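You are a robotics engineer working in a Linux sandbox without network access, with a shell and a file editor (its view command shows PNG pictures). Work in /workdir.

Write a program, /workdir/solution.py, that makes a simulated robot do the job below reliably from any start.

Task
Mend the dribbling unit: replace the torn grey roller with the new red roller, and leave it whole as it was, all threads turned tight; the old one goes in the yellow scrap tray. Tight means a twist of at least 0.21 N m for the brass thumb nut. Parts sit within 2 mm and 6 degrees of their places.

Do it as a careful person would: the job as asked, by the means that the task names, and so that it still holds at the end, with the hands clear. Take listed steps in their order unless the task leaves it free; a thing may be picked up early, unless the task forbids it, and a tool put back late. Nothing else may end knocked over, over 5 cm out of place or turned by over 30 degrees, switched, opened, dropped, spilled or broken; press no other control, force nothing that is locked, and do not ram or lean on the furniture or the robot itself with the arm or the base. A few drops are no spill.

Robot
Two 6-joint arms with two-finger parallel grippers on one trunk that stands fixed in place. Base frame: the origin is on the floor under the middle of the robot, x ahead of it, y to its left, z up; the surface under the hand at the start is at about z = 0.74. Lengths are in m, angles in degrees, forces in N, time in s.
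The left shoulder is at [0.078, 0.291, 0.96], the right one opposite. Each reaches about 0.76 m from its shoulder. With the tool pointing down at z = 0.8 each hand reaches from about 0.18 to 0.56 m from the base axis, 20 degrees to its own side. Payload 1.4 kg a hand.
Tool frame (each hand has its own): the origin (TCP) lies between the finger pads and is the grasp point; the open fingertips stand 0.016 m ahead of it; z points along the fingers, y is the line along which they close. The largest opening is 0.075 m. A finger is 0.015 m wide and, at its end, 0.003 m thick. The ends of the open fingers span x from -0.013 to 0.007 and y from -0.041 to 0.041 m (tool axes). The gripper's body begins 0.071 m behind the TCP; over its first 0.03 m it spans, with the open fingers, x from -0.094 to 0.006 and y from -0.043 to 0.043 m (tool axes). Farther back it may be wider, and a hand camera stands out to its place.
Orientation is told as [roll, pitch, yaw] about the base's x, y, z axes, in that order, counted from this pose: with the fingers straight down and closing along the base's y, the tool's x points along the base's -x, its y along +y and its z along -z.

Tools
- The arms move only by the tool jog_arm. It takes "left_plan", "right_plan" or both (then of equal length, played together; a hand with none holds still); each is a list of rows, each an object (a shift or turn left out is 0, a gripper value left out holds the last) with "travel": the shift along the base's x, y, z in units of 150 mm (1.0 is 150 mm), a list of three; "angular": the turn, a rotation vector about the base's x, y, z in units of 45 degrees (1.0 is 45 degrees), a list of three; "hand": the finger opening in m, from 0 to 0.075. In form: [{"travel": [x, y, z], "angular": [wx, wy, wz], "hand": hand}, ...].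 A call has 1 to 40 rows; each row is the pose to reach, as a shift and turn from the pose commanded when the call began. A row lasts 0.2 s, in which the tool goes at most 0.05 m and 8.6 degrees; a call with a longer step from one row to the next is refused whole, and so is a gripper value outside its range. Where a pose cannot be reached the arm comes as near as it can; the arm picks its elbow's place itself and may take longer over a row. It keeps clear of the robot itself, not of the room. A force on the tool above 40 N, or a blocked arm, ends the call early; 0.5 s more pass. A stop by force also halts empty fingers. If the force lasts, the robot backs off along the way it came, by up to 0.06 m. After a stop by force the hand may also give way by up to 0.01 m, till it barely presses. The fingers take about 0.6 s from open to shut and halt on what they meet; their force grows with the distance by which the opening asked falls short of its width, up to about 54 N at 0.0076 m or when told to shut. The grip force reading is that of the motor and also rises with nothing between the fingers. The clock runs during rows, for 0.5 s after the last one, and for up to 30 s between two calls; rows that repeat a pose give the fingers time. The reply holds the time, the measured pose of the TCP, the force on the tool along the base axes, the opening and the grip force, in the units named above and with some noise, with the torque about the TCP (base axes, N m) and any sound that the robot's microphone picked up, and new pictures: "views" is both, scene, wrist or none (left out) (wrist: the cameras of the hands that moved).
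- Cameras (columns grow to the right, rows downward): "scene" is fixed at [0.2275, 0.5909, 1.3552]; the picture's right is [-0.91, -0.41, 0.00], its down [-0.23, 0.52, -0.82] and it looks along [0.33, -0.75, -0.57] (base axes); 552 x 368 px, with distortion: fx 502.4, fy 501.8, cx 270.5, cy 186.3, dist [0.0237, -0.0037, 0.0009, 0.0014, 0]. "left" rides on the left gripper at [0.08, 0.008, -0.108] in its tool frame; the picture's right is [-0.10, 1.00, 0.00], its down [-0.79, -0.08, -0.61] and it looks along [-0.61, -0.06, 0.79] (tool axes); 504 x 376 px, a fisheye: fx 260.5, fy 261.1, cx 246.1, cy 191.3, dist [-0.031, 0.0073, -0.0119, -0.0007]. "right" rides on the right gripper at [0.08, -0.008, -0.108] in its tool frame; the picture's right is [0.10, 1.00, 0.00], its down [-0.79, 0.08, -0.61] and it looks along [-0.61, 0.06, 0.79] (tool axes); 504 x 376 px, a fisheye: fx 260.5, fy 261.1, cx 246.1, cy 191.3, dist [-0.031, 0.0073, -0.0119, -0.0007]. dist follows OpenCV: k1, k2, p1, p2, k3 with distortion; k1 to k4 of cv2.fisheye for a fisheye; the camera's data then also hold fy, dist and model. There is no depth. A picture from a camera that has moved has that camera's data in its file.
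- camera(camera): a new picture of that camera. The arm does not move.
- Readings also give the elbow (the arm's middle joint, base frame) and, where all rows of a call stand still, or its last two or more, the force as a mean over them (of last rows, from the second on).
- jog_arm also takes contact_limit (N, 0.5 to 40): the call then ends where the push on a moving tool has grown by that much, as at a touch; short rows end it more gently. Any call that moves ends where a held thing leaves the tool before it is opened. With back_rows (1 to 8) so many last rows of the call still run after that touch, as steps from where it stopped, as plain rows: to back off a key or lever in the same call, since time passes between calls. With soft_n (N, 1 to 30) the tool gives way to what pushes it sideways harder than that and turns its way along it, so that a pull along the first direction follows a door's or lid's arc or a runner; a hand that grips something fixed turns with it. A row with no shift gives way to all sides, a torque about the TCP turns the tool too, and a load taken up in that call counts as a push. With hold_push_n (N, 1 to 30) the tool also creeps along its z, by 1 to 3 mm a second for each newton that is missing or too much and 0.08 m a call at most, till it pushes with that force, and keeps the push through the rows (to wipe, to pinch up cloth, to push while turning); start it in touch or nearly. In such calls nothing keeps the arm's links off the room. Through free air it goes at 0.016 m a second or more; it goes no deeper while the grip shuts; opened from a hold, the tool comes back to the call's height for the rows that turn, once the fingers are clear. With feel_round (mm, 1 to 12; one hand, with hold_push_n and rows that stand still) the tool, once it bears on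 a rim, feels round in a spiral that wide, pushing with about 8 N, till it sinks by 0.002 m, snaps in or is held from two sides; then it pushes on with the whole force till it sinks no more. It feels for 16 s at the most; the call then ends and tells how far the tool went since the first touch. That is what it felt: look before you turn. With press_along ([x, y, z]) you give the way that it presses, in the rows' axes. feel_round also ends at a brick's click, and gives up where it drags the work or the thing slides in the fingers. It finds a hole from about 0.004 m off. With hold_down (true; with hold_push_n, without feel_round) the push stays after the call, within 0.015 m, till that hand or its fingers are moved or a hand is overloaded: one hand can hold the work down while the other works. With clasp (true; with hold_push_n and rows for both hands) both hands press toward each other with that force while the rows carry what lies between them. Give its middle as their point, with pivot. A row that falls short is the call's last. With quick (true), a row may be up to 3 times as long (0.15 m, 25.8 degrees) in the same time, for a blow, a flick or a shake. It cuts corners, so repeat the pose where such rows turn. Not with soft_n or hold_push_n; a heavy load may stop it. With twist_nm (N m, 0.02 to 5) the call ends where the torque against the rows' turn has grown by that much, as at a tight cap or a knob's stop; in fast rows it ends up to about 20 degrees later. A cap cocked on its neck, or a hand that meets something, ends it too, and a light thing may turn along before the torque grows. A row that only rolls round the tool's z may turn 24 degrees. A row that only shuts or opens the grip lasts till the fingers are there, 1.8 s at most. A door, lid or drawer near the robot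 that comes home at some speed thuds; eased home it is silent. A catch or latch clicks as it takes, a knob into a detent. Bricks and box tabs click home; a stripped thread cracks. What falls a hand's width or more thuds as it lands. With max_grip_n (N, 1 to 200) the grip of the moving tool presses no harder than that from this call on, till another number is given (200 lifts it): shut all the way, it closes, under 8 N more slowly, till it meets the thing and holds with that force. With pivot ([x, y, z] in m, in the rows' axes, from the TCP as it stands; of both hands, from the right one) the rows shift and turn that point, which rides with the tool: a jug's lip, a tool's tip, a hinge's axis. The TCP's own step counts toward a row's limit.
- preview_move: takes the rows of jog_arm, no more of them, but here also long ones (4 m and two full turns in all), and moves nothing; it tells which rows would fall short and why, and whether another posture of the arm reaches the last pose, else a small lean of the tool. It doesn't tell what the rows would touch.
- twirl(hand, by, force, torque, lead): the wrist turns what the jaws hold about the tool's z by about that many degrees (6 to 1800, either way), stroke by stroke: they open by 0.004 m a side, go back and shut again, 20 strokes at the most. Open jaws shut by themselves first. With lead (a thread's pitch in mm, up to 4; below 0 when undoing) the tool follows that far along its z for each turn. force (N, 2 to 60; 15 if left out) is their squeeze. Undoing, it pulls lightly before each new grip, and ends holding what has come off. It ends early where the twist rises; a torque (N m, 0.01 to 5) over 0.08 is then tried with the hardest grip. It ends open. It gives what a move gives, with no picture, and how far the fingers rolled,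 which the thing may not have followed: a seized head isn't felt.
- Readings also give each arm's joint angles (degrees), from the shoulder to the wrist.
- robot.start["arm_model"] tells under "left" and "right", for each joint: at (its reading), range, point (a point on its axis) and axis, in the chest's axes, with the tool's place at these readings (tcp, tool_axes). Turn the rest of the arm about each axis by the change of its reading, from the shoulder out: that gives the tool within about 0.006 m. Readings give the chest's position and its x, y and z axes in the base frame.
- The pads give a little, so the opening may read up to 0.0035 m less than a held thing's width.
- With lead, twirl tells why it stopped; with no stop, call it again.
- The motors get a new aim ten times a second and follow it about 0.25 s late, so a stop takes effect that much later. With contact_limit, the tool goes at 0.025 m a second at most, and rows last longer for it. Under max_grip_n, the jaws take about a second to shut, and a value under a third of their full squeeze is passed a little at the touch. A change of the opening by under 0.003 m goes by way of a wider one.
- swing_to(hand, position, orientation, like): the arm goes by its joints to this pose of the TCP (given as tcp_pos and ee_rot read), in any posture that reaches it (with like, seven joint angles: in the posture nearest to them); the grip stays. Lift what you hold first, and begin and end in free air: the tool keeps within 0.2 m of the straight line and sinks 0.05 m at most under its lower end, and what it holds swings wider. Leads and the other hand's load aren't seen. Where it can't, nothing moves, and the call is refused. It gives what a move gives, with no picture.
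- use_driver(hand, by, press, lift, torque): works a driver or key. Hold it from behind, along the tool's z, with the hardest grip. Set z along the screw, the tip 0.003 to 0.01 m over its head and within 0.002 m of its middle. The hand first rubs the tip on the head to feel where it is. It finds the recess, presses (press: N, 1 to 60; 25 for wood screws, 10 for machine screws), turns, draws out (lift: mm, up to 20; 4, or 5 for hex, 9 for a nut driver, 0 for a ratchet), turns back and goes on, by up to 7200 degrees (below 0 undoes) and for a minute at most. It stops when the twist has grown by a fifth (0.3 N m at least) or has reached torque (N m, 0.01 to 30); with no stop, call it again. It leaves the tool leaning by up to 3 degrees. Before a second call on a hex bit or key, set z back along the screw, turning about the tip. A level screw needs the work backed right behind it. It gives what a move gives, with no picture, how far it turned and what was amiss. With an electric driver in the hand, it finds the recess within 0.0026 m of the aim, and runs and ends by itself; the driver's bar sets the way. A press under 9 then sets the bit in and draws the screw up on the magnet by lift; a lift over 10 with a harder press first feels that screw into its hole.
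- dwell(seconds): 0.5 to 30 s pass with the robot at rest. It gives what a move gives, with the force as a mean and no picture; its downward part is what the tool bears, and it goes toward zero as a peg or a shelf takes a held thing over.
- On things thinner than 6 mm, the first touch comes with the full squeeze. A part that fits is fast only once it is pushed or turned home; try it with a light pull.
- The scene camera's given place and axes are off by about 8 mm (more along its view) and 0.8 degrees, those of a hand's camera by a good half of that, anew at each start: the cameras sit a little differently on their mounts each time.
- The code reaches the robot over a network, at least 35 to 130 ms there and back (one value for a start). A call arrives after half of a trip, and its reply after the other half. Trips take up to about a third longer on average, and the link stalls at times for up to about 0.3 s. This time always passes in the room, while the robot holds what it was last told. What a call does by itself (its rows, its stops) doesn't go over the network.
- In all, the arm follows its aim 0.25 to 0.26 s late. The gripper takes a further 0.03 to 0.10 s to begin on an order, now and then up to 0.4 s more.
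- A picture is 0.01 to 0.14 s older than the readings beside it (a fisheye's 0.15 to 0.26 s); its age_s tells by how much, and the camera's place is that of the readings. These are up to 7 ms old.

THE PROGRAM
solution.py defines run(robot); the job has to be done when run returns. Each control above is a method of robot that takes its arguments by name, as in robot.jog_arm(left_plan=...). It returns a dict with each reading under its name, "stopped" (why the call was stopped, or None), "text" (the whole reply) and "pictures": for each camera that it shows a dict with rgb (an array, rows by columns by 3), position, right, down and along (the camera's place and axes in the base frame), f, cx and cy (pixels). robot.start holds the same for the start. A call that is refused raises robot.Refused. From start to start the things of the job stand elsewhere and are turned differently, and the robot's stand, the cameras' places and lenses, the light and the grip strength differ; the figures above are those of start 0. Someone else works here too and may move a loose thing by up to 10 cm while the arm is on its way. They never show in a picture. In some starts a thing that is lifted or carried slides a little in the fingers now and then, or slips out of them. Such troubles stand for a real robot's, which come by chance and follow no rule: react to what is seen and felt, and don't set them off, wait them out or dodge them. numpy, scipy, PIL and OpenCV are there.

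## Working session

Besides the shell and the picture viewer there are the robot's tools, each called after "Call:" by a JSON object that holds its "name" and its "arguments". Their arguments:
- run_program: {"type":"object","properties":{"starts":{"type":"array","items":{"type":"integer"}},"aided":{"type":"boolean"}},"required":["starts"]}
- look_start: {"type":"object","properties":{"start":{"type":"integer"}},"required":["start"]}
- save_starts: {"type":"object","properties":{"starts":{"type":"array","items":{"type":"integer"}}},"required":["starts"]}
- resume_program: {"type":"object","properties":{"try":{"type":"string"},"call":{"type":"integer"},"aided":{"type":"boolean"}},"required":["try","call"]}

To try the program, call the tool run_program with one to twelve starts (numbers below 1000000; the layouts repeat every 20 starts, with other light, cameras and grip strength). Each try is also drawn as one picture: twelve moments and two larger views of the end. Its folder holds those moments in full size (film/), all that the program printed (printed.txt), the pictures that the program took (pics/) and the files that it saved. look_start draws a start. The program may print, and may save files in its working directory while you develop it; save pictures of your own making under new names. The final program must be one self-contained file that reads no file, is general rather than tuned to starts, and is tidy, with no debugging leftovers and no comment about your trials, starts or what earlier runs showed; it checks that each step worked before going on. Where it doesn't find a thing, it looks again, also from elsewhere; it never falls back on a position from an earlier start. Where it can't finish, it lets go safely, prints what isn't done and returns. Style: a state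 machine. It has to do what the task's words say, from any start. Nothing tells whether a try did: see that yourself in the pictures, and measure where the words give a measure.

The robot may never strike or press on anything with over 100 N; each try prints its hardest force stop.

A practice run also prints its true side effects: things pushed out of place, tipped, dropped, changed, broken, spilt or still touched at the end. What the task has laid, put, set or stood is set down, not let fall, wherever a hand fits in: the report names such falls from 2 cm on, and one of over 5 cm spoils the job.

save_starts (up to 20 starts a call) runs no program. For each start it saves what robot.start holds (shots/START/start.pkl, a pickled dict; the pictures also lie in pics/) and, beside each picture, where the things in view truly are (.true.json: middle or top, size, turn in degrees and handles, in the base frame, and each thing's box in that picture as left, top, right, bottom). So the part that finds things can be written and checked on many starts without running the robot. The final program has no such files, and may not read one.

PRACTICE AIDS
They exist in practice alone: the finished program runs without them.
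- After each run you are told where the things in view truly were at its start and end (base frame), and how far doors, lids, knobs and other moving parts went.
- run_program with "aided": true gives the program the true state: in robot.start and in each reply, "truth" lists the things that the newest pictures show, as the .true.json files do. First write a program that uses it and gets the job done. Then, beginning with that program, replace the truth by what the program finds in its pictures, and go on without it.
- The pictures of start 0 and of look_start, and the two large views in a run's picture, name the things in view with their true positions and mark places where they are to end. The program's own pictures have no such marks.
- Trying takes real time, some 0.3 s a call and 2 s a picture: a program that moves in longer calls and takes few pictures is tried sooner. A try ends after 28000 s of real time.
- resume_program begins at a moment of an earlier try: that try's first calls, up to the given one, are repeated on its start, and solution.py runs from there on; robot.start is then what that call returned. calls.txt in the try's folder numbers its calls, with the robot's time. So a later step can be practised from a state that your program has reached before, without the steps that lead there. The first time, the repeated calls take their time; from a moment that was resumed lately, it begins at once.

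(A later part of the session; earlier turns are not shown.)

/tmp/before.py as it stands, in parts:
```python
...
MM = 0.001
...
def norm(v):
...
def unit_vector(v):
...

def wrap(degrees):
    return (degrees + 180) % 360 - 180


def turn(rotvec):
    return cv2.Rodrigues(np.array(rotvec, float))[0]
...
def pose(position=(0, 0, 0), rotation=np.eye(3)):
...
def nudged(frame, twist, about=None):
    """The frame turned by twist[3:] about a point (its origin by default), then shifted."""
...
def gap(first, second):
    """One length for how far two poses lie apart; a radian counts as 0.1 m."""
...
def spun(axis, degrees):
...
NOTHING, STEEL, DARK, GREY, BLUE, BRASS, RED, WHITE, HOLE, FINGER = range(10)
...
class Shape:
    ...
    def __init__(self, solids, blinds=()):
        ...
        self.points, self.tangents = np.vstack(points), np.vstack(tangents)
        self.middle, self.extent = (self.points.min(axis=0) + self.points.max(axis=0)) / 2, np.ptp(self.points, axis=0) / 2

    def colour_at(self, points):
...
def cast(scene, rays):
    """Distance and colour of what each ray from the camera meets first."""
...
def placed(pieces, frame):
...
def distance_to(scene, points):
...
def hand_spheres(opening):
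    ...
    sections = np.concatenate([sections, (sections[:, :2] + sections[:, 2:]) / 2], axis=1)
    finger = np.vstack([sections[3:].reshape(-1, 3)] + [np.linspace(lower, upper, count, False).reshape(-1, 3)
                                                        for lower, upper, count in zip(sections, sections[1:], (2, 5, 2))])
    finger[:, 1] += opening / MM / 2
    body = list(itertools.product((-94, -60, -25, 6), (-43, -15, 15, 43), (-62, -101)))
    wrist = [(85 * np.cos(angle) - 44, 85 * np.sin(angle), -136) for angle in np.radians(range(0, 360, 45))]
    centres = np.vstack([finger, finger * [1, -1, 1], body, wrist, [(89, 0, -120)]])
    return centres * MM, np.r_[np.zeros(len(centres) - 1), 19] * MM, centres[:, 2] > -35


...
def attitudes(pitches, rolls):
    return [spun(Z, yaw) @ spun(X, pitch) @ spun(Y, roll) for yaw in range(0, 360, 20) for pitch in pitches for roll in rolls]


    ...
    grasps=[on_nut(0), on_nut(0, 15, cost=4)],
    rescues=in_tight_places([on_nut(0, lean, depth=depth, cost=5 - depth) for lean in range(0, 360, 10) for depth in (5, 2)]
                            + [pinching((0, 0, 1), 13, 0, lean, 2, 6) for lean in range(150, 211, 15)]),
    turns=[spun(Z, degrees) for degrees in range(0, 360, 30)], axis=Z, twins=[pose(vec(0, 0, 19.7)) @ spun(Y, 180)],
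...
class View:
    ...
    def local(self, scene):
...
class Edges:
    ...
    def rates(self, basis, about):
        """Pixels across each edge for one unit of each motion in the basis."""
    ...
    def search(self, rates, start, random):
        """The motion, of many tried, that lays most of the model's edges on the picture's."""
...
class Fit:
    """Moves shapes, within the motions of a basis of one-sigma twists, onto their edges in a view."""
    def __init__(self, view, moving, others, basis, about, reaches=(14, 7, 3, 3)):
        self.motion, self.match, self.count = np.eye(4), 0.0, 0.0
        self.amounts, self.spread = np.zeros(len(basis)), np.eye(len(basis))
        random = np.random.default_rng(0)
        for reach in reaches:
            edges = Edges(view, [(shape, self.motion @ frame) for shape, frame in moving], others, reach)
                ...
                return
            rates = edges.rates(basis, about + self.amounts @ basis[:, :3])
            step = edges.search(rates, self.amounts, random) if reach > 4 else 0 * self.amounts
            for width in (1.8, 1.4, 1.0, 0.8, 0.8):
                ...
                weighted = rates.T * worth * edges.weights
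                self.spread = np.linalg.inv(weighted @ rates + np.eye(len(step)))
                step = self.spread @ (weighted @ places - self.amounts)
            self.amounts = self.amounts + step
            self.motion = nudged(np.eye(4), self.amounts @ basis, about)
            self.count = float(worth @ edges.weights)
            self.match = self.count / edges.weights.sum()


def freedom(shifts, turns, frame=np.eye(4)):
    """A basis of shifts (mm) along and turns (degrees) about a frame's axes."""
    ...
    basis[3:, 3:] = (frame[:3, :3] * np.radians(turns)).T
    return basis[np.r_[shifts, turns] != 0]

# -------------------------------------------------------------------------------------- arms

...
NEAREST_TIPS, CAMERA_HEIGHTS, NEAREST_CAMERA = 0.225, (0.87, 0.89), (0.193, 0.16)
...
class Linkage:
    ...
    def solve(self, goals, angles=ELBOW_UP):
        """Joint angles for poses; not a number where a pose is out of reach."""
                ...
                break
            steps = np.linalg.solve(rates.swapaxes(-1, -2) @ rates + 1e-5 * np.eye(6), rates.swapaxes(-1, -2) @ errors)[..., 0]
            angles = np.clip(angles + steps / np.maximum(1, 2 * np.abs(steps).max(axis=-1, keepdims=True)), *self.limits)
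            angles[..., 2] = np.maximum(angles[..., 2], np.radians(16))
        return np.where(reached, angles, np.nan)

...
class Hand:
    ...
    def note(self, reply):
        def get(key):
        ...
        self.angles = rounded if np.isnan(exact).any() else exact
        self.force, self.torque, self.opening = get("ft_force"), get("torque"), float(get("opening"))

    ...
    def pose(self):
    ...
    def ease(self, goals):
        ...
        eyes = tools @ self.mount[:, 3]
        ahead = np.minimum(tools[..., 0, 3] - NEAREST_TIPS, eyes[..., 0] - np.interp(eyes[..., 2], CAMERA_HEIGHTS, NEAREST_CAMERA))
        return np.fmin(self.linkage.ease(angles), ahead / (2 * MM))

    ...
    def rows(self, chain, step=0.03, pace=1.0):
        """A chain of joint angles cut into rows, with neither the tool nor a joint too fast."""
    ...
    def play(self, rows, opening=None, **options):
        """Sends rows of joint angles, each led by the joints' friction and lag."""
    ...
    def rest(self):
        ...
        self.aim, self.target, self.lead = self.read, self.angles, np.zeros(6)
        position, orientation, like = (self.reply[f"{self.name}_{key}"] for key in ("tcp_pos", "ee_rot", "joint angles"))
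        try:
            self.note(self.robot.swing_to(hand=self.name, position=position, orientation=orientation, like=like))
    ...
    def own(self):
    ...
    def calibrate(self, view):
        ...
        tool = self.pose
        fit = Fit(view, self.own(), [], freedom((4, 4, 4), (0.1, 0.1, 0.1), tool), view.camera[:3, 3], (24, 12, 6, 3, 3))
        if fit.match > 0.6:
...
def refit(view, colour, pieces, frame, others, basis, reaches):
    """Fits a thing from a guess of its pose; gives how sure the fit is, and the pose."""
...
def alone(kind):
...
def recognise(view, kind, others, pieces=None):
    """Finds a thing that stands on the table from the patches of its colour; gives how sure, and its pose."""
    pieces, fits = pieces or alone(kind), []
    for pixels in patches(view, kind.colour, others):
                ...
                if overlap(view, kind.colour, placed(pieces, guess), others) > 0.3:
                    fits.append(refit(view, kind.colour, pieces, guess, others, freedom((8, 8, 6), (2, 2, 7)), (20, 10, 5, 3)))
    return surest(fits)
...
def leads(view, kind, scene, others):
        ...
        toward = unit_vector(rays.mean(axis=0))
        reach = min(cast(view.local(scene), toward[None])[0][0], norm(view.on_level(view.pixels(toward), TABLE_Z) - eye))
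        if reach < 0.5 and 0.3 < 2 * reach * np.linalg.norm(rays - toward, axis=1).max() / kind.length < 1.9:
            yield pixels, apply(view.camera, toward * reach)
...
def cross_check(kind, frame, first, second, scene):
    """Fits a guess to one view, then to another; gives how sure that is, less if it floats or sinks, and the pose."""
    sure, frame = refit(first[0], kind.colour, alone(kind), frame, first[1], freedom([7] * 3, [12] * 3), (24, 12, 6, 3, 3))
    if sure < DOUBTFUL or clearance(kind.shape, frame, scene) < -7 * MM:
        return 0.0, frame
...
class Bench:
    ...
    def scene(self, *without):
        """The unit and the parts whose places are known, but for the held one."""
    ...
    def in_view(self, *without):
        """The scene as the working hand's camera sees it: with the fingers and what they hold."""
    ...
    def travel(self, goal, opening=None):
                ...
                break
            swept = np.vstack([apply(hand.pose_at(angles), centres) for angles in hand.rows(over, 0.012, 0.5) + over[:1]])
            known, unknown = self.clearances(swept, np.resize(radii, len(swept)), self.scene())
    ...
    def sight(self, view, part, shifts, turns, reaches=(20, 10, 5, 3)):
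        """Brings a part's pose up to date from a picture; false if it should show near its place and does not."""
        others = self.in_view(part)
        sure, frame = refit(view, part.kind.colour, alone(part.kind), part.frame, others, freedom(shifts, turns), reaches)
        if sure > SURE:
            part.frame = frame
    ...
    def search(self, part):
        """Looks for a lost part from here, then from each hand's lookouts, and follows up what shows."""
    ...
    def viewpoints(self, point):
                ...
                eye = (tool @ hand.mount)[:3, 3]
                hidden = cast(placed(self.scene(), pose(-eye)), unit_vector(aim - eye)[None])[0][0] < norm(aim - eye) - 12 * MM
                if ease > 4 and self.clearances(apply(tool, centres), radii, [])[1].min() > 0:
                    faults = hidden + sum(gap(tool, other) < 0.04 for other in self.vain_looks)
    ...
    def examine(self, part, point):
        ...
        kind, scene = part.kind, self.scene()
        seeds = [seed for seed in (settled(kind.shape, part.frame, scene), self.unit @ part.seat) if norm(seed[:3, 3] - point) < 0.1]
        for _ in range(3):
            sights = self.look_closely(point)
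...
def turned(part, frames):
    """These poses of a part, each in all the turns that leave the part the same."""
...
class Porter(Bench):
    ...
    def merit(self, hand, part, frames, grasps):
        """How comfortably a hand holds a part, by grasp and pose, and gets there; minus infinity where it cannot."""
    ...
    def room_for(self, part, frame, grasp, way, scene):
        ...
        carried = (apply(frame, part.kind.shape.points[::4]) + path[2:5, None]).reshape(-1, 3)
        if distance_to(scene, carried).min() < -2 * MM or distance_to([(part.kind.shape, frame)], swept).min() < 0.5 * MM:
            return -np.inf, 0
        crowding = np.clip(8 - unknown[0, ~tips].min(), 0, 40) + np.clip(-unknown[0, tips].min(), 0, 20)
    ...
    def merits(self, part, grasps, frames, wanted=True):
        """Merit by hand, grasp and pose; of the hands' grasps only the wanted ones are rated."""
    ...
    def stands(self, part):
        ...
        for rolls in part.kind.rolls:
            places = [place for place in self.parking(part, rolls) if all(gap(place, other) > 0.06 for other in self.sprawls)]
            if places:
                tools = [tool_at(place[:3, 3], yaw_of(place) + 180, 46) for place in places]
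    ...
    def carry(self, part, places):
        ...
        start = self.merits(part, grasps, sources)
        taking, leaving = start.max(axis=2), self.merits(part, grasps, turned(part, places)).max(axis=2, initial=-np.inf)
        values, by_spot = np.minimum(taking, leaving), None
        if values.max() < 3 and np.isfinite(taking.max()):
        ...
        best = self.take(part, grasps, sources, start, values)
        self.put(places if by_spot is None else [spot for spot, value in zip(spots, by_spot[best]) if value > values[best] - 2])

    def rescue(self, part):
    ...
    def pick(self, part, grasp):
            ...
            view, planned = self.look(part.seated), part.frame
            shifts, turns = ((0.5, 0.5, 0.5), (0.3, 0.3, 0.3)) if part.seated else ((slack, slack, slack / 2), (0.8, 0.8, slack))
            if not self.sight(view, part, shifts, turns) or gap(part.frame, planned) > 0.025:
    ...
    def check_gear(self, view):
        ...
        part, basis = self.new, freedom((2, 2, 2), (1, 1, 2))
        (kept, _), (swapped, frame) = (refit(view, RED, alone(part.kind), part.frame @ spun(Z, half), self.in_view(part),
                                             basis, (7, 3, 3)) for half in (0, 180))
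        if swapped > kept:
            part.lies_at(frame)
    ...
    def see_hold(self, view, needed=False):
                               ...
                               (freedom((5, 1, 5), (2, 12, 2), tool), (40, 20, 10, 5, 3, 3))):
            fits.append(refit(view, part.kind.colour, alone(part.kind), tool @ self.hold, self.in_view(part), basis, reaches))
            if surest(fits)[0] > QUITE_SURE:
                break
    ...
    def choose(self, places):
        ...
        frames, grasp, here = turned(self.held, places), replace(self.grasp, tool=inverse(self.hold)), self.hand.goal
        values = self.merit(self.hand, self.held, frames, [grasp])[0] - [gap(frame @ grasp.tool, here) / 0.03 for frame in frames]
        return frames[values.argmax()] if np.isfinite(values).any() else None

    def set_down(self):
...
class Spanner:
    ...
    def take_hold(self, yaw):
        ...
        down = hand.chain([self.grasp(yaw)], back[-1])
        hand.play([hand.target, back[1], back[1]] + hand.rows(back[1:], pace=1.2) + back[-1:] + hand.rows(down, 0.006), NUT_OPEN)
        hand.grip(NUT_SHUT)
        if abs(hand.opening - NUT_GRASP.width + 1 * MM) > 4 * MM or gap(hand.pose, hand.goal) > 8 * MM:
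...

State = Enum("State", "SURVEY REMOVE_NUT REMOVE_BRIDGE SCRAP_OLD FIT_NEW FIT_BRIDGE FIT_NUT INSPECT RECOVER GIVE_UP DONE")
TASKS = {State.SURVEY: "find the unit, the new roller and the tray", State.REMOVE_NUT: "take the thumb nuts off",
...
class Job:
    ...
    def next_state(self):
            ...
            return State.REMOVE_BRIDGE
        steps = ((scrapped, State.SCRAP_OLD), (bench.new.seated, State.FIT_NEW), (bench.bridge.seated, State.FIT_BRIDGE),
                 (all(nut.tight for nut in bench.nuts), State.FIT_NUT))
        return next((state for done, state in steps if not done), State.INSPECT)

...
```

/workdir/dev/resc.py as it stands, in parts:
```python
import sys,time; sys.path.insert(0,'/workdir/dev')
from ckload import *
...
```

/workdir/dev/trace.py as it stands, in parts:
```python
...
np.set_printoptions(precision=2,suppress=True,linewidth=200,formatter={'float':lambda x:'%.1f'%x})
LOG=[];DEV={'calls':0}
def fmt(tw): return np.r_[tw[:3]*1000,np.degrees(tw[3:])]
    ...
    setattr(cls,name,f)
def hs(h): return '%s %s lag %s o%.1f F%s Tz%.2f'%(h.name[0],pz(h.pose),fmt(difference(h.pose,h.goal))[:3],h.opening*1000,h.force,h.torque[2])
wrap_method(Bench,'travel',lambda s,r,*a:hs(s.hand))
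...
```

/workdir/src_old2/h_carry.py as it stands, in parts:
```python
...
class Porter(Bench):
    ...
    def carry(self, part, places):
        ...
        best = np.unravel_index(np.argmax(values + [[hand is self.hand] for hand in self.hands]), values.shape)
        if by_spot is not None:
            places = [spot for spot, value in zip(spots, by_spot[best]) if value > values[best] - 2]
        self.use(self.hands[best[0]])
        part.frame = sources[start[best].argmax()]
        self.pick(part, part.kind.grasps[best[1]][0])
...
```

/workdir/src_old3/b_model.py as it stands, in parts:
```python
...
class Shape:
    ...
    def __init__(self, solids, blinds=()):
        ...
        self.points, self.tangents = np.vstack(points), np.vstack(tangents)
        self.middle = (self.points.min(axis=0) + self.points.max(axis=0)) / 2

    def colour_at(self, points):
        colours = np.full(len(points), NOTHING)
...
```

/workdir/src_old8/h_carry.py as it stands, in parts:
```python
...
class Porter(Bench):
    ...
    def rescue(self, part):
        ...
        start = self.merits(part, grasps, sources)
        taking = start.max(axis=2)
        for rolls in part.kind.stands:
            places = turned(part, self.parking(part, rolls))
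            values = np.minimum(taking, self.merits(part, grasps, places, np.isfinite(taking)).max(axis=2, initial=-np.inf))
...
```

```bash
cd /workdir && cat > /tmp/e2.py <<'EOF'
import sys; sys.path.insert(0,'/workdir/dev')
from ed import edit
edit('src/a_geo.py',('''def wrap(degrees):
    return (degrees + 180) % 360 - 180


''',''))
edit('src/b_model.py',('''        self.middle, self.extent = (self.points.min(axis=0) + self.points.max(axis=0)) / 2, np.ptp(self.points, axis=0) / 2
''','''        self.middle = (self.points.min(axis=0) + self.points.max(axis=0)) / 2
        self.extent = np.ptp(self.points, axis=0) / 2
'''))
edit('src/c_parts.py',('''    finger = np.vstack([sections[3:].reshape(-1, 3)] + [np.linspace(lower, upper, count, False).reshape(-1, 3)
                                                        for lower, upper, count in zip(sections, sections[1:], (2, 5, 2))])
''','''    finger = np.vstack([sections[3:].reshape(-1, 3)]
                       + [np.linspace(lower, upper, count, False).reshape(-1, 3)
                          for lower, upper, count in zip(sections, sections[1:], (2, 5, 2))])
'''),
('''@ spun(Y, roll) for yaw in range(0, 360, 20) for pitch''','''@ spun(Y, roll)
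            for yaw in range(0, 360, 20) for pitch'''),
('''cost=5 - depth) for lean in range(0, 360, 10)''','''cost=5 - depth)
                             for lean in range(0, 360, 10)'''))
edit('src/d_vis.py',('''        self.amounts, self.spread = np.zeros(len(basis)), np.eye(len(basis))
        random = np.random.default_rng(0)
''','''        amounts, random = np.zeros(len(basis)), np.random.default_rng(0)
'''),
('''about + self.amounts @ basis[:, :3])''','''about + amounts @ basis[:, :3])'''),
('''edges.search(rates, self.amounts, random) if reach > 4 else 0 * self.amounts''','''edges.search(rates, amounts, random) if reach > 4 else 0 * amounts'''),
('''                self.spread = np.linalg.inv(weighted @ rates + np.eye(len(step)))
                step = self.spread @ (weighted @ places - self.amounts)
            self.amounts = self.amounts + step
            self.motion = nudged(np.eye(4), self.amounts @ basis, about)
''','''                step = np.linalg.inv(weighted @ rates + np.eye(len(step))) @ (weighted @ places - amounts)
            amounts = amounts + step
            self.motion = nudged(np.eye(4), amounts @ basis, about)
'''),
('''    return basis[np.r_[shifts, turns] != 0]
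''','''    return basis[np.r_[shifts, turns] != 0]

'''))
edit('src/e_arm.py',
('''            steps = np.linalg.solve(rates.swapaxes(-1, -2) @ rates + 1e-5 * np.eye(6), rates.swapaxes(-1, -2) @ errors)[..., 0]
            angles = np.clip(angles + steps / np.maximum(1, 2 * np.abs(steps).max(axis=-1, keepdims=True)), *self.limits)
''','''            transposed = rates.swapaxes(-1, -2)
            steps = np.linalg.solve(transposed @ rates + 1e-5 * np.eye(6), transposed @ errors)[..., 0]
            steps /= np.maximum(1, 2 * np.abs(steps).max(axis=-1, keepdims=True))
            angles = np.clip(angles + steps, *self.limits)
'''),
('''        ahead = np.minimum(tools[..., 0, 3] - NEAREST_TIPS, eyes''','''        ahead = np.minimum(tools[..., 0, 3] - NEAREST_TIPS,
                           eyes'''),
('''(self.reply[f"{self.name}_{key}"] for key in ("tcp_pos"''','''(self.reply[f"{self.name}_{key}"]
                                       for key in ("tcp_pos"'''),
('''        fit = Fit(view, self.own(), [], freedom((4, 4, 4), (0.1, 0.1, 0.1), tool), view''','''        basis = freedom((4, 4, 4), (0.1, 0.1, 0.1), tool)
        fit = Fit(view, self.own(), [], basis, view'''),
('''        self.force, self.torque, self.opening = get("ft_force"), get("torque"), float(get("opening"))''','''        self.torque, self.opening = get("torque"), float(get("opening"))'''))
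edit('src/f_find.py',
('''    pieces, fits = pieces or alone(kind), []''','''    pieces, basis, fits = pieces or alone(kind), freedom((8, 8, 6), (2, 2, 7)), []'''),
('''guess, others, freedom((8, 8, 6), (2, 2, 7)), (20''','''guess, others, basis, (20'''),
('''        reach = min(cast(view.local(scene), toward[None])[0][0], norm(view''','''        reach = min(cast(view.local(scene), toward[None])[0][0],
                    norm(view'''),
('''frame, first[1], freedom([7] * 3, [12] * 3), (24''','''frame, first[1],
                        freedom([7] * 3, [12] * 3), (24'''))
edit('src/g_bench.py',
('''centres) for angles in hand.rows(over''','''centres)
                               for angles in hand.rows(over'''),
('''        others = self.in_view(part)
        sure, frame = refit(view, part.kind.colour, alone(part.kind), part.frame, others, freedom(shifts, turns), reaches)
''','''        others, basis = self.in_view(part), freedom(shifts, turns)
        sure, frame = refit(view, part.kind.colour, alone(part.kind), part.frame, others, basis, reaches)
'''),
('''                hidden = cast(placed(self.scene(), pose(-eye)), unit_vector(aim - eye)[None])[0][0] < norm(aim - eye) - 12 * MM
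''','''                depth = cast(placed(self.scene(), pose(-eye)), unit_vector(aim - eye)[None])[0][0]
                hidden = depth < norm(aim - eye) - 12 * MM
'''),
('''self.unit @ part.seat) if norm(seed''','''self.unit @ part.seat)
                 if norm(seed'''))
edit('src/h_carry.py',
('''        if distance_to(scene, carried).min() < -2 * MM or distance_to([(part.kind.shape, frame)], swept).min() < 0.5 * MM:
''','''        if (distance_to(scene, carried).min() < -2 * MM
                or distance_to([(part.kind.shape, frame)], swept).min() < 0.5 * MM):
'''),
('''self.parking(part, rolls) if all(''','''self.parking(part, rolls)
                      if all('''),
('''        taking, leaving = start.max(axis=2), self.merits(part, grasps, turned(part, places)).max(axis=2, initial=-np.inf)
''','''        taking = start.max(axis=2)
        leaving = self.merits(part, grasps, turned(part, places)).max(axis=2, initial=-np.inf)
'''),
('''        self.put(places if by_spot is None else [spot for spot, value in zip(spots, by_spot[best]) if value > values[best] - 2])
''','''        if by_spot is not None:
            places = [spot for spot, value in zip(spots, by_spot[best]) if value > values[best] - 2]
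        self.put(places)
'''),
('''((0.5, 0.5, 0.5), (0.3, 0.3, 0.3)) if part.seated else''','''([0.5] * 3, [0.3] * 3) if part.seated else'''),
('''        (kept, _), (swapped, frame) = (refit(view, RED, alone(part.kind), part.frame @ spun(Z, half), self.in_view(part),
                                             basis, (7, 3, 3)) for half in (0, 180))
''','''        (kept, _), (swapped, frame) = (refit(view, RED, alone(part.kind), part.frame @ spun(Z, half),
                                             self.in_view(part), basis, (7, 3, 3)) for half in (0, 180))
'''),
('''tool @ self.hold, self.in_view(part), basis, reaches))''','''tool @ self.hold, self.in_view(part),
                              basis, reaches))'''),
('''        values = self.merit(self.hand, self.held, frames, [grasp])[0] - [gap(frame @ grasp.tool, here) / 0.03 for frame in frames]
''','''        values = self.merit(self.hand, self.held, frames, [grasp])[0]
        values -= [gap(frame @ grasp.tool, here) / 0.03 for frame in frames]
'''))
edit('src/i_job.py',
('''        hand.play([hand.target, back[1], back[1]] + hand.rows(back[1:], pace=1.2) + back[-1:] + hand.rows(down, 0.006), NUT_OPEN)
''','''        swing = [hand.target, back[1], back[1]] + hand.rows(back[1:], pace=1.2) + back[-1:]
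        hand.play(swing + hand.rows(down, 0.006), NUT_OPEN)
'''),
('''FIT_NEW FIT_BRIDGE FIT_NUT INSPECT RECOVER GIVE_UP DONE")''','''FIT_NEW FIT_BRIDGE FIT_NUT INSPECT "
                      "RECOVER GIVE_UP DONE")'''),
('''        steps = ((scrapped, State.SCRAP_OLD), (bench.new.seated, State.FIT_NEW), (bench.bridge.seated, State.FIT_BRIDGE),
                 (all(nut.tight for nut in bench.nuts), State.FIT_NUT))
''','''        steps = ((scrapped, State.SCRAP_OLD), (bench.new.seated, State.FIT_NEW),
                 (bench.bridge.seated, State.FIT_BRIDGE), (all(nut.tight for nut in bench.nuts), State.FIT_NUT))
'''))
edit('dev/trace.py',('''h.opening*1000,h.force,h.torque[2])''','''h.opening*1000,np.array(h.reply[h.name+'_ft_force']),h.torque[2])'''),
('''LOG=[];DEV''','''def wrap(d): return (d+180)%360-180
LOG=[];DEV'''))
EOF
python3 /tmp/e2.py && dev/mk.sh && python3 - <<'EOF'
import ast,difflib
a,b=(ast.unparse(ast.parse(open(f).read())).split('\n') for f in ('/tmp/before.py','/workdir/solution.py'))
for l in difflib.unified_diff(a,b,n=0,lineterm=''):
    if not l.startswith('@@'): print(l[:190])
s=open('/workdir/solution.py').read()
print('over 120:',[i+1 for i,l in enumerate(s.split('\n')) if len(l)>120], len(s.split('\n')))
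EOF
grep -n -B3 "^# ----.*arms" solution.py
```

```text
--- 
+++ 
-def wrap(degrees):
-    return (degrees + 180) % 360 - 180
-
-        self.middle, self.extent = ((self.points.min(axis=0) + self.points.max(axis=0)) / 2, np.ptp(self.points, axis=0) / 2)
+        self.middle = (self.points.min(axis=0) + self.points.max(axis=0)) / 2
+        self.extent = np.ptp(self.points, axis=0) / 2
-        self.amounts, self.spread = (np.zeros(len(basis)), np.eye(len(basis)))
-        random = np.random.default_rng(0)
+        amounts, random = (np.zeros(len(basis)), np.random.default_rng(0))
-            rates = edges.rates(basis, about + self.amounts @ basis[:, :3])
-            step = edges.search(rates, self.amounts, random) if reach > 4 else 0 * self.amounts
+            rates = edges.rates(basis, about + amounts @ basis[:, :3])
+            step = edges.search(rates, amounts, random) if reach > 4 else 0 * amounts
-                self.spread = np.linalg.inv(weighted @ rates + np.eye(len(step)))
-                step = self.spread @ (weighted @ places - self.amounts)
-            self.amounts = self.amounts + step
-            self.motion = nudged(np.eye(4), self.amounts @ basis, about)
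+                step = np.linalg.inv(weighted @ rates + np.eye(len(step))) @ (weighted @ places - amounts)
+            amounts = amounts + step
+            self.motion = nudged(np.eye(4), amounts @ basis, about)
-            steps = np.linalg.solve(rates.swapaxes(-1, -2) @ rates + 1e-05 * np.eye(6), rates.swapaxes(-1, -2) @ errors)[..., 0]
-            angles = np.clip(angles + steps / np.maximum(1, 2 * np.abs(steps).max(axis=-1, keepdims=True)), *self.limits)
+            transposed = rates.swapaxes(-1, -2)
+            steps = np.linalg.solve(transposed @ rates + 1e-05 * np.eye(6), transposed @ errors)[..., 0]
+            steps /= np.maximum(1, 2 * np.abs(steps).max(axis=-1, keepdims=True))
+            angles = np.clip(angles + steps, *self.limits)
-        self.force, self.torque, self.opening = (get('ft_force'), get('torque'), float(get('opening')))
+        self.torque, self.opening = (get('torque'), float(get('opening')))
-        fit = Fit(view, self.own(), [], freedom((4, 4, 4), (0.1, 0.1, 0.1), tool), view.camera[:3, 3], (24, 12, 6, 3, 3))
+        basis = freedom((4, 4, 4), (0.1, 0.1, 0.1), tool)
+        fit = Fit(view, self.own(), [], basis, view.camera[:3, 3], (24, 12, 6, 3, 3))
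-    pieces, fits = (pieces or alone(kind), [])
+    pieces, basis, fits = (pieces or alone(kind), freedom((8, 8, 6), (2, 2, 7)), [])
-                    fits.append(refit(view, kind.colour, pieces, guess, others, freedom((8, 8, 6), (2, 2, 7)), (20, 10, 5, 3)))
+                    fits.append(refit(view, kind.colour, pieces, guess, others, basis, (20, 10, 5, 3)))
-        others = self.in_view(part)
-        sure, frame = refit(view, part.kind.colour, alone(part.kind), part.frame, others, freedom(shifts, turns), reaches)
+        others, basis = (self.in_view(part), freedom(shifts, turns))
+        sure, frame = refit(view, part.kind.colour, alone(part.kind), part.frame, others, basis, reaches)
-                hidden = cast(placed(self.scene(), pose(-eye)), unit_vector(aim - eye)[None])[0][0] < norm(aim - eye) - 12 * MM
+                depth = cast(placed(self.scene(), pose(-eye)), unit_vector(aim - eye)[None])[0][0]
+                hidden = depth < norm(aim - eye) - 12 * MM
-        taking, leaving = (start.max(axis=2), self.merits(part, grasps, turned(part, places)).max(axis=2, initial=-np.inf))
+        taking = start.max(axis=2)
+        leaving = self.merits(part, grasps, turned(part, places)).max(axis=2, initial=-np.inf)
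-        self.put(places if by_spot is None else [spot for spot, value in zip(spots, by_spot[best]) if value > values[best] - 2])
+        if by_spot is not None:
+            places = [spot for spot, value in zip(spots, by_spot[best]) if value > values[best] - 2]
+        self.put(places)
-            shifts, turns = ((0.5, 0.5, 0.5), (0.3, 0.3, 0.3)) if part.seated else ((slack, slack, slack / 2), (0.8, 0.8, slack))
+            shifts, turns = ([0.5] * 3, [0.3] * 3) if part.seated else ((slack, slack, slack / 2), (0.8, 0.8, slack))
-        values = self.merit(self.hand, self.held, frames, [grasp])[0] - [gap(frame @ grasp.tool, here) / 0.03 for frame in frames]
+        values = self.merit(self.hand, self.held, frames, [grasp])[0]
+        values -= [gap(frame @ grasp.tool, here) / 0.03 for frame in frames]
-        hand.play([hand.target, back[1], back[1]] + hand.rows(back[1:], pace=1.2) + back[-1:] + hand.rows(down, 0.006), NUT_OPEN)
+        swing = [hand.target, back[1], back[1]] + hand.rows(back[1:], pace=1.2) + back[-1:]
+        hand.play(swing + hand.rows(down, 0.006), NUT_OPEN)
over 120: [] 1951
671-    return basis[np.r_[shifts, turns] != 0]
672-
673-
674:# -------------------------------------------------------------------------------------- arms
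```

Call:
{"name": "run_program", "arguments": {"starts": [712,713,714,715,716,717,718,719,820,821,822,823]}}

```text
start 712: the program ran to its end; ended at 1106 s after 543 calls; force stops 0; side effects: none; picture: runs/046_start712/film.png
truly, at the start (base frame, m): new red roller middle [0.385, 0.119, 0.753], turned -59.0 degrees; blue clamp bridge middle [0.491, 0.15, 0.797], turned -90.0 degrees; brass thumb nut middle [0.507, 0.202, 0.803], turned -90.0 degrees; brass thumb nut middle [0.507, 0.098, 0.803], turned -90.0 degrees; torn grey roller middle [0.476, 0.15, 0.778], turned -90.0 degrees; yellow scrap tray top [0.5, -0.11, 0.744], turned -90.0 degrees; sponge middle [0.24, 0.37, 0.756]; yellow scrap tray middle [0.5, -0.11, 0.757], turned -90.0 degrees; orange ball middle [0.49, 0.5, 0.765], turned -90.0 degrees
truly, at the end (base frame, m): new red roller middle [0.476, 0.15, 0.778], turned -90.0 degrees; blue clamp bridge middle [0.491, 0.149, 0.797], turned -90.0 degrees; brass thumb nut middle [0.507, 0.202, 0.803], turned 74.0 degrees; brass thumb nut middle [0.507, 0.098, 0.803], turned 99.0 degrees; torn grey roller middle [0.499, -0.095, 0.757], turned -54.0 degrees; yellow scrap tray top [0.502, -0.112, 0.744], turned -90.0 degrees; sponge middle [0.24, 0.37, 0.756]; orange ball middle [0.49, 0.5, 0.765], turned -90.0 degrees; yellow scrap tray middle [0.502, -0.112, 0.757], turned -90.0 degrees; oil can middle [0.64, -0.35, 0.833], turned 60.0 degrees
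The new roller is in, both thumb nuts are tight and the torn roller lies in the tray.

start 713: the program ran to its end; ended at 1156 s after 570 calls; force stops 0; side effects: none; picture: runs/046_start713/film.png
truly, at the start (base frame, m): new red roller middle [0.584, 0.13, 0.753], turned -82.0 degrees; blue clamp bridge middle [0.491, 0.05, 0.797], turned -90.0 degrees; brass thumb nut middle [0.507, 0.102, 0.803], turned -90.0 degrees; brass thumb nut middle [0.507, -0.002, 0.803], turned -90.0 degrees; torn grey roller middle [0.476, 0.05, 0.778], turned -90.0 degrees; yellow scrap tray top [0.5, -0.21, 0.744], turned -90.0 degrees; sponge middle [0.24, 0.27, 0.756]; yellow scrap tray middle [0.5, -0.21, 0.757], turned -90.0 degrees; orange ball middle [0.49, 0.4, 0.765], turned -90.0 degrees
truly, at the end (base frame, m): new red roller middle [0.476, 0.05, 0.778], turned -90.0 degrees; blue clamp bridge middle [0.492, 0.049, 0.797], turned -90.0 degrees; brass thumb nut middle [0.507, 0.102, 0.803], turned 89.0 degrees; brass thumb nut middle [0.507, -0.002, 0.803], turned 3.0 degrees; torn grey roller middle [0.5, -0.192, 0.757], turned -90.0 degrees; yellow scrap tray top [0.5, -0.21, 0.744], turned -90.0 degrees; sponge middle [0.24, 0.27, 0.756]; orange ball middle [0.49, 0.4, 0.765], turned -90.0 degrees; yellow scrap tray middle [0.5, -0.21, 0.757], turned -90.0 degrees
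The new roller is in, both thumb nuts are tight and the torn roller lies in the tray.

start 714: the program ran to its end; ended at 1189 s after 591 calls; force stops 0; side effects: none; picture: runs/046_start714/film.png
truly, at the start (base frame, m): new red roller middle [0.566, 0.228, 0.753], turned -132.0 degrees; blue clamp bridge middle [0.491, 0.05, 0.797], turned -90.0 degrees; brass thumb nut middle [0.507, 0.102, 0.803], turned -90.0 degrees; brass thumb nut middle [0.507, -0.002, 0.803], turned -90.0 degrees; torn grey roller middle [0.476, 0.05, 0.778], turned -90.0 degrees; yellow scrap tray top [0.5, -0.21, 0.744], turned -90.0 degrees; sponge middle [0.24, 0.27, 0.756]; orange ball middle [0.49, 0.4, 0.765], turned -90.0 degrees; yellow scrap tray middle [0.5, -0.21, 0.757], turned -90.0 degrees
truly, at the end (base frame, m): new red roller middle [0.476, 0.05, 0.778], turned -90.0 degrees; blue clamp bridge middle [0.492, 0.049, 0.797], turned -90.0 degrees; brass thumb nut middle [0.507, 0.102, 0.803], turned 123.0 degrees; brass thumb nut middle [0.507, -0.002, 0.803], turned 123.0 degrees; torn grey roller middle [0.499, -0.195, 0.757], turned -90.0 degrees; yellow scrap tray top [0.5, -0.21, 0.744], turned -90.0 degrees; sponge middle [0.24, 0.27, 0.756]; orange ball middle [0.49, 0.4, 0.765], turned -90.0 degrees; yellow scrap tray middle [0.5, -0.21, 0.757], turned -90.0 degrees; oil can middle [0.64, -0.45, 0.833], turned 60.0 degrees
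The new roller is in, both thumb nuts are tight and the torn roller lies in the tray.

start 715: the program ran to its end; ended at 1262 s after 688 calls; force stops 0; side effects: none; picture: runs/046_start715/film.png
truly, at the start (base frame, m): new red roller middle [0.59, 0.359, 0.753], turned -167.0 degrees; blue clamp bridge middle [0.491, 0.15, 0.797], turned -90.0 degrees; brass thumb nut middle [0.507, 0.202, 0.803], turned -90.0 degrees; brass thumb nut middle [0.507, 0.098, 0.803], turned -90.0 degrees; torn grey roller middle [0.476, 0.15, 0.778], turned -90.0 degrees; yellow scrap tray top [0.5, -0.11, 0.744], turned -90.0 degrees; sponge middle [0.24, 0.37, 0.756]; yellow scrap tray middle [0.5, -0.11, 0.757], turned -90.0 degrees; orange ball middle [0.49, 0.5, 0.765], turned -90.0 degrees
truly, at the end (base frame, m): new red roller middle [0.476, 0.15, 0.778], turned -90.0 degrees; blue clamp bridge middle [0.492, 0.15, 0.797], turned -90.0 degrees; brass thumb nut middle [0.507, 0.202, 0.803], turned 102.0 degrees; brass thumb nut middle [0.507, 0.098, 0.803], turned -30.0 degrees; torn grey roller middle [0.5, -0.093, 0.757], turned -55.0 degrees; yellow scrap tray top [0.502, -0.112, 0.744], turned -90.0 degrees; sponge middle [0.24, 0.37, 0.756]; orange ball middle [0.49, 0.5, 0.765], turned -90.0 degrees; yellow scrap tray middle [0.502, -0.112, 0.757], turned -90.0 degrees
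The new roller is in, both thumb nuts are tight and the torn roller lies in the tray.

start 716: the program ran to its end; ended at 1152 s after 535 calls; force stops 0; side effects: none; picture: runs/046_start716/film.png
truly, at the start (base frame, m): new red roller middle [0.365, 0.205, 0.753], turned -29.0 degrees; blue clamp bridge middle [0.491, 0.05, 0.797], turned -90.0 degrees; brass thumb nut middle [0.507, 0.102, 0.803], turned -90.0 degrees; brass thumb nut middle [0.507, -0.002, 0.803], turned -90.0 degrees; torn grey roller middle [0.476, 0.05, 0.778], turned -90.0 degrees; yellow scrap tray top [0.5, -0.21, 0.744], turned -90.0 degrees; sponge middle [0.24, 0.27, 0.756]; yellow scrap tray middle [0.5, -0.21, 0.757], turned -90.0 degrees; orange ball middle [0.49, 0.4, 0.765], turned -90.0 degrees
truly, at the end (base frame, m): new red roller middle [0.476, 0.05, 0.778], turned -90.0 degrees; blue clamp bridge middle [0.492, 0.051, 0.797], turned -90.0 degrees; brass thumb nut middle [0.507, 0.102, 0.803], turned 90.0 degrees; brass thumb nut middle [0.507, -0.002, 0.803], turned 129.0 degrees; torn grey roller middle [0.501, -0.192, 0.757], turned -90.0 degrees; yellow scrap tray top [0.5, -0.21, 0.744], turned -90.0 degrees; sponge middle [0.24, 0.27, 0.756]; orange ball middle [0.49, 0.4, 0.765], turned -90.0 degrees; yellow scrap tray middle [0.5, -0.21, 0.757], turned -90.0 degrees
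The new roller is in, both thumb nuts are tight and the torn roller lies in the tray.

start 717: the program ran to its end; ended at 1174 s after 571 calls; force stops 0; side effects: none; picture: runs/046_start717/film.png
truly, at the start (base frame, m): new red roller middle [0.383, -0.001, 0.753], turned -99.0 degrees; blue clamp bridge middle [0.491, -0.05, 0.797], turned -90.0 degrees; brass thumb nut middle [0.507, 0.002, 0.803], turned -90.0 degrees; brass thumb nut middle [0.507, -0.102, 0.803], turned -90.0 degrees; torn grey roller middle [0.476, -0.05, 0.778], turned -90.0 degrees; yellow scrap tray top [0.5, -0.31, 0.744], turned -90.0 degrees; yellow scrap tray middle [0.5, -0.31, 0.757], turned -90.0 degrees; orange ball middle [0.49, 0.3, 0.765], turned -90.0 degrees; sponge middle [0.24, 0.17, 0.756]; leaflet middle [0.737, -0.12, 0.873], turned -88.0 degrees
truly, at the end (base frame, m): new red roller middle [0.476, -0.05, 0.778], turned -90.0 degrees; blue clamp bridge middle [0.492, -0.049, 0.797], turned -90.0 degrees; brass thumb nut middle [0.507, 0.002, 0.803], turned 82.0 degrees; brass thumb nut middle [0.507, -0.102, 0.803], turned 62.0 degrees; torn grey roller middle [0.498, -0.294, 0.757], turned -90.0 degrees; yellow scrap tray top [0.5, -0.31, 0.744], turned -90.0 degrees; sponge middle [0.24, 0.17, 0.756]; orange ball middle [0.49, 0.3, 0.765], turned -90.0 degrees; yellow scrap tray middle [0.5, -0.31, 0.757], turned -90.0 degrees
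The new roller is in, both thumb nuts are tight and the torn roller lies in the tray.

start 718: the program ran to its end; ended at 1214 s after 599 calls; force stops 0; side effects: none; picture: runs/046_start718/film.png
truly, at the start (base frame, m): new red roller middle [0.606, 0.107, 0.753], turned -78.0 degrees; blue clamp bridge middle [0.491, 0.05, 0.797], turned -90.0 degrees; brass thumb nut middle [0.507, 0.102, 0.803], turned -90.0 degrees; brass thumb nut middle [0.507, -0.002, 0.803], turned -90.0 degrees; torn grey roller middle [0.476, 0.05, 0.778], turned -90.0 degrees; yellow scrap tray top [0.5, -0.21, 0.744], turned -90.0 degrees; sponge middle [0.24, 0.27, 0.756]; yellow scrap tray middle [0.5, -0.21, 0.757], turned -90.0 degrees; orange ball middle [0.49, 0.4, 0.765], turned -90.0 degrees
truly, at the end (base frame, m): new red roller middle [0.476, 0.05, 0.778], turned -90.0 degrees; blue clamp bridge middle [0.492, 0.049, 0.797], turned -90.0 degrees; brass thumb nut middle [0.507, 0.102, 0.803], turned 94.0 degrees; brass thumb nut middle [0.507, -0.002, 0.803], turned 120.0 degrees; torn grey roller middle [0.501, -0.193, 0.757], turned -90.0 degrees; yellow scrap tray top [0.5, -0.21, 0.744], turned -90.0 degrees; sponge middle [0.24, 0.27, 0.756]; orange ball middle [0.49, 0.4, 0.765], turned -90.0 degrees; yellow scrap tray middle [0.5, -0.21, 0.757], turned -90.0 degrees
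The new roller is in, both thumb nuts are tight and the torn roller lies in the tray.

start 719: the program ran to its end; ended at 1167 s after 579 calls; force stops 0; side effects: none; picture: runs/046_start719/film.png
truly, at the start (base frame, m): new red roller middle [0.519, 0.303, 0.756], turned -154.0 degrees; blue clamp bridge middle [0.491, 0.1, 0.797], turned -90.0 degrees; brass thumb nut middle [0.507, 0.152, 0.803], turned -90.0 degrees; brass thumb nut middle [0.507, 0.048, 0.803], turned -90.0 degrees; torn grey roller middle [0.476, 0.1, 0.778], turned -90.0 degrees; yellow scrap tray top [0.5, -0.16, 0.744], turned -90.0 degrees; sponge middle [0.24, 0.32, 0.756]; yellow scrap tray middle [0.5, -0.16, 0.757], turned -90.0 degrees; orange ball middle [0.49, 0.45, 0.765], turned -90.0 degrees
truly, at the end (base frame, m): new red roller middle [0.476, 0.1, 0.778], turned -90.0 degrees; blue clamp bridge middle [0.492, 0.1, 0.797], turned -90.0 degrees; brass thumb nut middle [0.507, 0.152, 0.803], turned 35.0 degrees; brass thumb nut middle [0.507, 0.048, 0.803], turned 57.0 degrees; torn grey roller middle [0.497, -0.143, 0.757], turned -90.0 degrees; yellow scrap tray top [0.5, -0.16, 0.744], turned -90.0 degrees; sponge middle [0.24, 0.32, 0.756]; orange ball middle [0.49, 0.45, 0.765], turned -90.0 degrees; yellow scrap tray middle [0.5, -0.16, 0.757], turned -90.0 degrees
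The new roller is in, both thumb nuts are tight and the torn roller lies in the tray.

start 820: the program ran to its end; ended at 1258 s after 590 calls; force stops 0; side effects: none; picture: runs/046_start820/film.png
truly, at the start (base frame, m): new red roller middle [0.611, -0.029, 0.753], turned -150.0 degrees; blue clamp bridge middle [0.491, 0.05, 0.797], turned -90.0 degrees; brass thumb nut middle [0.507, 0.102, 0.803], turned -90.0 degrees; brass thumb nut middle [0.507, -0.002, 0.803], turned -90.0 degrees; torn grey roller middle [0.476, 0.05, 0.778], turned -90.0 degrees; yellow scrap tray top [0.5, -0.21, 0.744], turned -90.0 degrees; sponge middle [0.24, 0.27, 0.756]; yellow scrap tray middle [0.5, -0.21, 0.757], turned -90.0 degrees; orange ball middle [0.49, 0.4, 0.765], turned -90.0 degrees
truly, at the end (base frame, m): new red roller middle [0.476, 0.05, 0.778], turned -90.0 degrees; blue clamp bridge middle [0.492, 0.049, 0.797], turned -90.0 degrees; brass thumb nut middle [0.507, 0.102, 0.803], turned 94.0 degrees; brass thumb nut middle [0.507, -0.002, 0.803], turned 120.0 degrees; torn grey roller middle [0.498, -0.189, 0.757], turned -91.0 degrees; yellow scrap tray top [0.5, -0.21, 0.744], turned -90.0 degrees; sponge middle [0.24, 0.27, 0.756]; orange ball middle [0.49, 0.4, 0.765], turned -90.0 degrees; yellow scrap tray middle [0.5, -0.21, 0.757], turned -90.0 degrees; oil can middle [0.64, -0.45, 0.833], turned 60.0 degrees
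The new roller is in, both thumb nuts are tight and the torn roller lies in the tray.

start 821: the program ran to its end; ended at 1265 s after 612 calls; force stops 0; side effects: none; picture: runs/046_start821/film.png
truly, at the start (base frame, m): new red roller middle [0.426, 0.097, 0.753], turned 125.0 degrees; blue clamp bridge middle [0.541, 0.1, 0.797], turned -90.0 degrees; brass thumb nut middle [0.557, 0.152, 0.803], turned -90.0 degrees; brass thumb nut middle [0.557, 0.048, 0.803], turned -90.0 degrees; torn grey roller middle [0.526, 0.1, 0.778], turned -90.0 degrees; yellow scrap tray top [0.55, -0.16, 0.744], turned -90.0 degrees; sponge middle [0.29, 0.32, 0.756]; yellow scrap tray middle [0.55, -0.16, 0.757], turned -90.0 degrees; orange ball middle [0.54, 0.45, 0.765], turned -90.0 degrees
truly, at the end (base frame, m): new red roller middle [0.526, 0.1, 0.778], turned -90.0 degrees; blue clamp bridge middle [0.542, 0.099, 0.797], turned -90.0 degrees; brass thumb nut middle [0.557, 0.152, 0.803], turned 59.0 degrees; brass thumb nut middle [0.557, 0.048, 0.803], turned 49.0 degrees; torn grey roller middle [0.548, -0.142, 0.757], turned -90.0 degrees; yellow scrap tray top [0.55, -0.16, 0.744], turned -90.0 degrees; sponge middle [0.29, 0.32, 0.756]; orange ball middle [0.54, 0.45, 0.765], turned -90.0 degrees; yellow scrap tray middle [0.55, -0.16, 0.757], turned -90.0 degrees
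The new roller is in, both thumb nuts are tight and the torn roller lies in the tray.

start 822: the program ran to its end; ended at 1329 s after 668 calls; force stops 0; side effects: none; picture: runs/046_start822/film.png
truly, at the start (base frame, m): new red roller middle [0.512, 0.177, 0.753], turned 9.0 degrees; blue clamp bridge middle [0.491, 0.05, 0.797], turned -90.0 degrees; brass thumb nut middle [0.507, 0.102, 0.803], turned -90.0 degrees; brass thumb nut middle [0.507, -0.002, 0.803], turned -90.0 degrees; torn grey roller middle [0.476, 0.05, 0.778], turned -90.0 degrees; yellow scrap tray top [0.5, -0.21, 0.744], turned -90.0 degrees; sponge middle [0.24, 0.27, 0.756]; orange ball middle [0.49, 0.4, 0.765], turned -90.0 degrees; yellow scrap tray middle [0.5, -0.21, 0.757], turned -90.0 degrees
truly, at the end (base frame, m): new red roller middle [0.476, 0.05, 0.778], turned -90.0 degrees; blue clamp bridge middle [0.492, 0.051, 0.797], turned -90.0 degrees; brass thumb nut middle [0.507, 0.102, 0.803], turned -3.0 degrees; brass thumb nut middle [0.507, -0.002, 0.803], turned 18.0 degrees; torn grey roller middle [0.501, -0.192, 0.757], turned -90.0 degrees; yellow scrap tray top [0.5, -0.21, 0.744], turned -90.0 degrees; sponge middle [0.24, 0.27, 0.756]; orange ball middle [0.49, 0.4, 0.765], turned -90.0 degrees; yellow scrap tray middle [0.5, -0.21, 0.757], turned -90.0 degrees; oil can middle [0.64, -0.45, 0.833], turned 60.0 degrees
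Trying to screw the thumb nuts on tight: the brass thumb nut is no longer where it was seen
The new roller is in, both thumb nuts are tight and the torn roller lies in the tray.

start 823: the program ran to its end; ended at 1202 s after 589 calls; force stops 0; side effects: none; picture: runs/046_start823/film.png
truly, at the start (base frame, m): new red roller middle [0.57, 0.22, 0.753], turned 141.0 degrees; blue clamp bridge middle [0.491, 0.05, 0.797], turned -90.0 degrees; brass thumb nut middle [0.507, 0.102, 0.803], turned -90.0 degrees; brass thumb nut middle [0.507, -0.002, 0.803], turned -90.0 degrees; torn grey roller middle [0.476, 0.05, 0.778], turned -90.0 degrees; yellow scrap tray top [0.5, -0.21, 0.744], turned -90.0 degrees; sponge middle [0.24, 0.27, 0.756]; yellow scrap tray middle [0.5, -0.21, 0.757], turned -90.0 degrees; orange ball middle [0.49, 0.4, 0.765], turned -90.0 degrees
truly, at the end (base frame, m): new red roller middle [0.476, 0.05, 0.778], turned -90.0 degrees; blue clamp bridge middle [0.491, 0.05, 0.797], turned -90.0 degrees; brass thumb nut middle [0.507, 0.102, 0.803], turned 102.0 degrees; brass thumb nut middle [0.507, -0.002, 0.803], turned 11.0 degrees; torn grey roller middle [0.498, -0.192, 0.757], turned -90.0 degrees; yellow scrap tray top [0.5, -0.21, 0.744], turned -90.0 degrees; sponge middle [0.24, 0.27, 0.756]; orange ball middle [0.49, 0.4, 0.765], turned -90.0 degrees; yellow scrap tray middle [0.5, -0.21, 0.757], turned -90.0 degrees; oil can middle [0.64, -0.45, 0.833], turned 60.0 degrees
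The new roller is in, both thumb nuts are tight and the torn roller lies in the tray.
```

```bash
cd /workdir && for d in runs/046_start*; do cmp solution.py $d/solution.py && echo "$d same: $(tr '\n' '|' < $d/printed.txt | cut -c1-170)"; done; grep -c "pickle\|truth\|DEV\[" solution.py; ls runs/046_start822 runs/046_start822/film; echo; sed -n '/SCRAP_OLD/,/FIT_NEW/p' runs/045_start711/trace.txt | cut -c1-190
```

```text
runs/046_start712 same: The new roller is in, both thumb nuts are tight and the torn roller lies in the tray.|
runs/046_start713 same: The new roller is in, both thumb nuts are tight and the torn roller lies in the tray.|
runs/046_start714 same: The new roller is in, both thumb nuts are tight and the torn roller lies in the tray.|
runs/046_start715 same: The new roller is in, both thumb nuts are tight and the torn roller lies in the tray.|
runs/046_start716 same: The new roller is in, both thumb nuts are tight and the torn roller lies in the tray.|
runs/046_start717 same: The new roller is in, both thumb nuts are tight and the torn roller lies in the tray.|
runs/046_start718 same: The new roller is in, both thumb nuts are tight and the torn roller lies in the tray.|
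runs/046_start719 same: The new roller is in, both thumb nuts are tight and the torn roller lies in the tray.|
runs/046_start820 same: The new roller is in, both thumb nuts are tight and the torn roller lies in the tray.|
runs/046_start821 same: The new roller is in, both thumb nuts are tight and the torn roller lies in the tray.|
runs/046_start822 same: Trying to screw the thumb nuts on tight: the brass thumb nut is no longer where it was seen|The new roller is in, both thumb nuts are tight and the torn roller lies in th
runs/046_start823 same: The new roller is in, both thumb nuts are tight and the torn roller lies in the tray.|
0
runs/046_start822:
calls.txt
film
film.png
pics
printed.txt
solution.py

runs/046_start822/film:
00_0s.png
01_36s.png
02_90s.png
03_142s.png
04_202s.png
05_291s.png
06_455s.png
07_630s.png
08_827s.png
09_971s.png
10_1137s.png
11_1329s.png

 229| ==========> SCRAP_OLD 771s
 229|   merits [14.0, 12.0] 0s
 229|   merits [15.0, 16.0] 1s
 230|   travel l (474 117 830.0 y-90 t37) lag [-1.5 0.3 -0.1] o40.8 F[0.5 -0.5 -1.5] Tz-0.02 3s
 232|     learn l 0.53 n332 [0.2 1.5 -2.1 -0.2 0.1 -0.1]
 232|     refit c3 0.57 m0.46 (478 97 778.0 y0 t17) [0.1 0.1 -0.0 -0.1 -0.0 0.1]
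 233|   creep l (474 116 801.6 y-89 t37) lag [-2.5 -0.7 -1.3] o40.8 F[-1.9 0.7 1.7] Tz-0.04 1s
 235|     learn l 0.59 n365 [0.9 1.1 1.0 -0.2 -0.0 0.1]
 235|     refit c3 0.70 m0.55 (477 97 777.8 y0 t17) [-0.2 0.2 -0.2 0.1 0.0 -0.1]
 236|   creep l (477 119 784.7 y-90 t37) lag [-0.9 1.2 -1.5] o40.8 F[-2.6 0.1 1.8] Tz0.03 1s
 240|     learn l 0.62 n271 [-0.6 -0.3 -0.6 0.1 0.1 -0.0]
 240|     refit c3 0.72 m0.57 (480 97 808.0 y0 t17) [-0.0 0.0 -0.1 0.3 0.0 0.0]
 240|   lift torn grey roller w25 s0.0  5s
 240|   choose (500 -147 759.0 y35 t0) 0s
 241|   travel l (486 -128 798.5 y-55 t32) lag [-1.2 1.4 -2.2] o24.8 F[-5.8 6.2 -1.2] Tz-0.04 6s
 243|     refit c3 0.63 m0.51 (499 -147 790.9 y35 t0) [0.4 -0.9 -0.7 -0.0 -0.0 -0.2]
 243|     refit c5 0.36 m0.36 (500 -166 740.2 y-0 t0) [-0.2 -2.3 0.2 0.0 0.4 -0.1]
 244|   creep l (486 -129 776.4 y-55 t33) lag [-2.0 2.6 -2.5] o24.8 F[0.9 -1.3 0.7] Tz-0.03 2s
 246|     refit c3 0.40 m0.36 (501 -150 770.4 y35 t0) [-0.5 0.7 -0.0 0.4 0.3 -0.2]
 247|   press l (487 -131 763.9 y-55 t33) lag [-1.1 0.7 -15.1] o24.8 F[-3.6 2.5 6.2] Tz-0.01 3s
 248|   lower [0.7 -1.2] 3s
 252|     refit c3 0.41 m0.42 (498 -152 759.8 y35 t1) [-1.3 -3.1 3.3 -0.1 -0.1 0.2]
 252|   release  |  |  |  6s
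 252| ==========> FIT_NEW 815s
```

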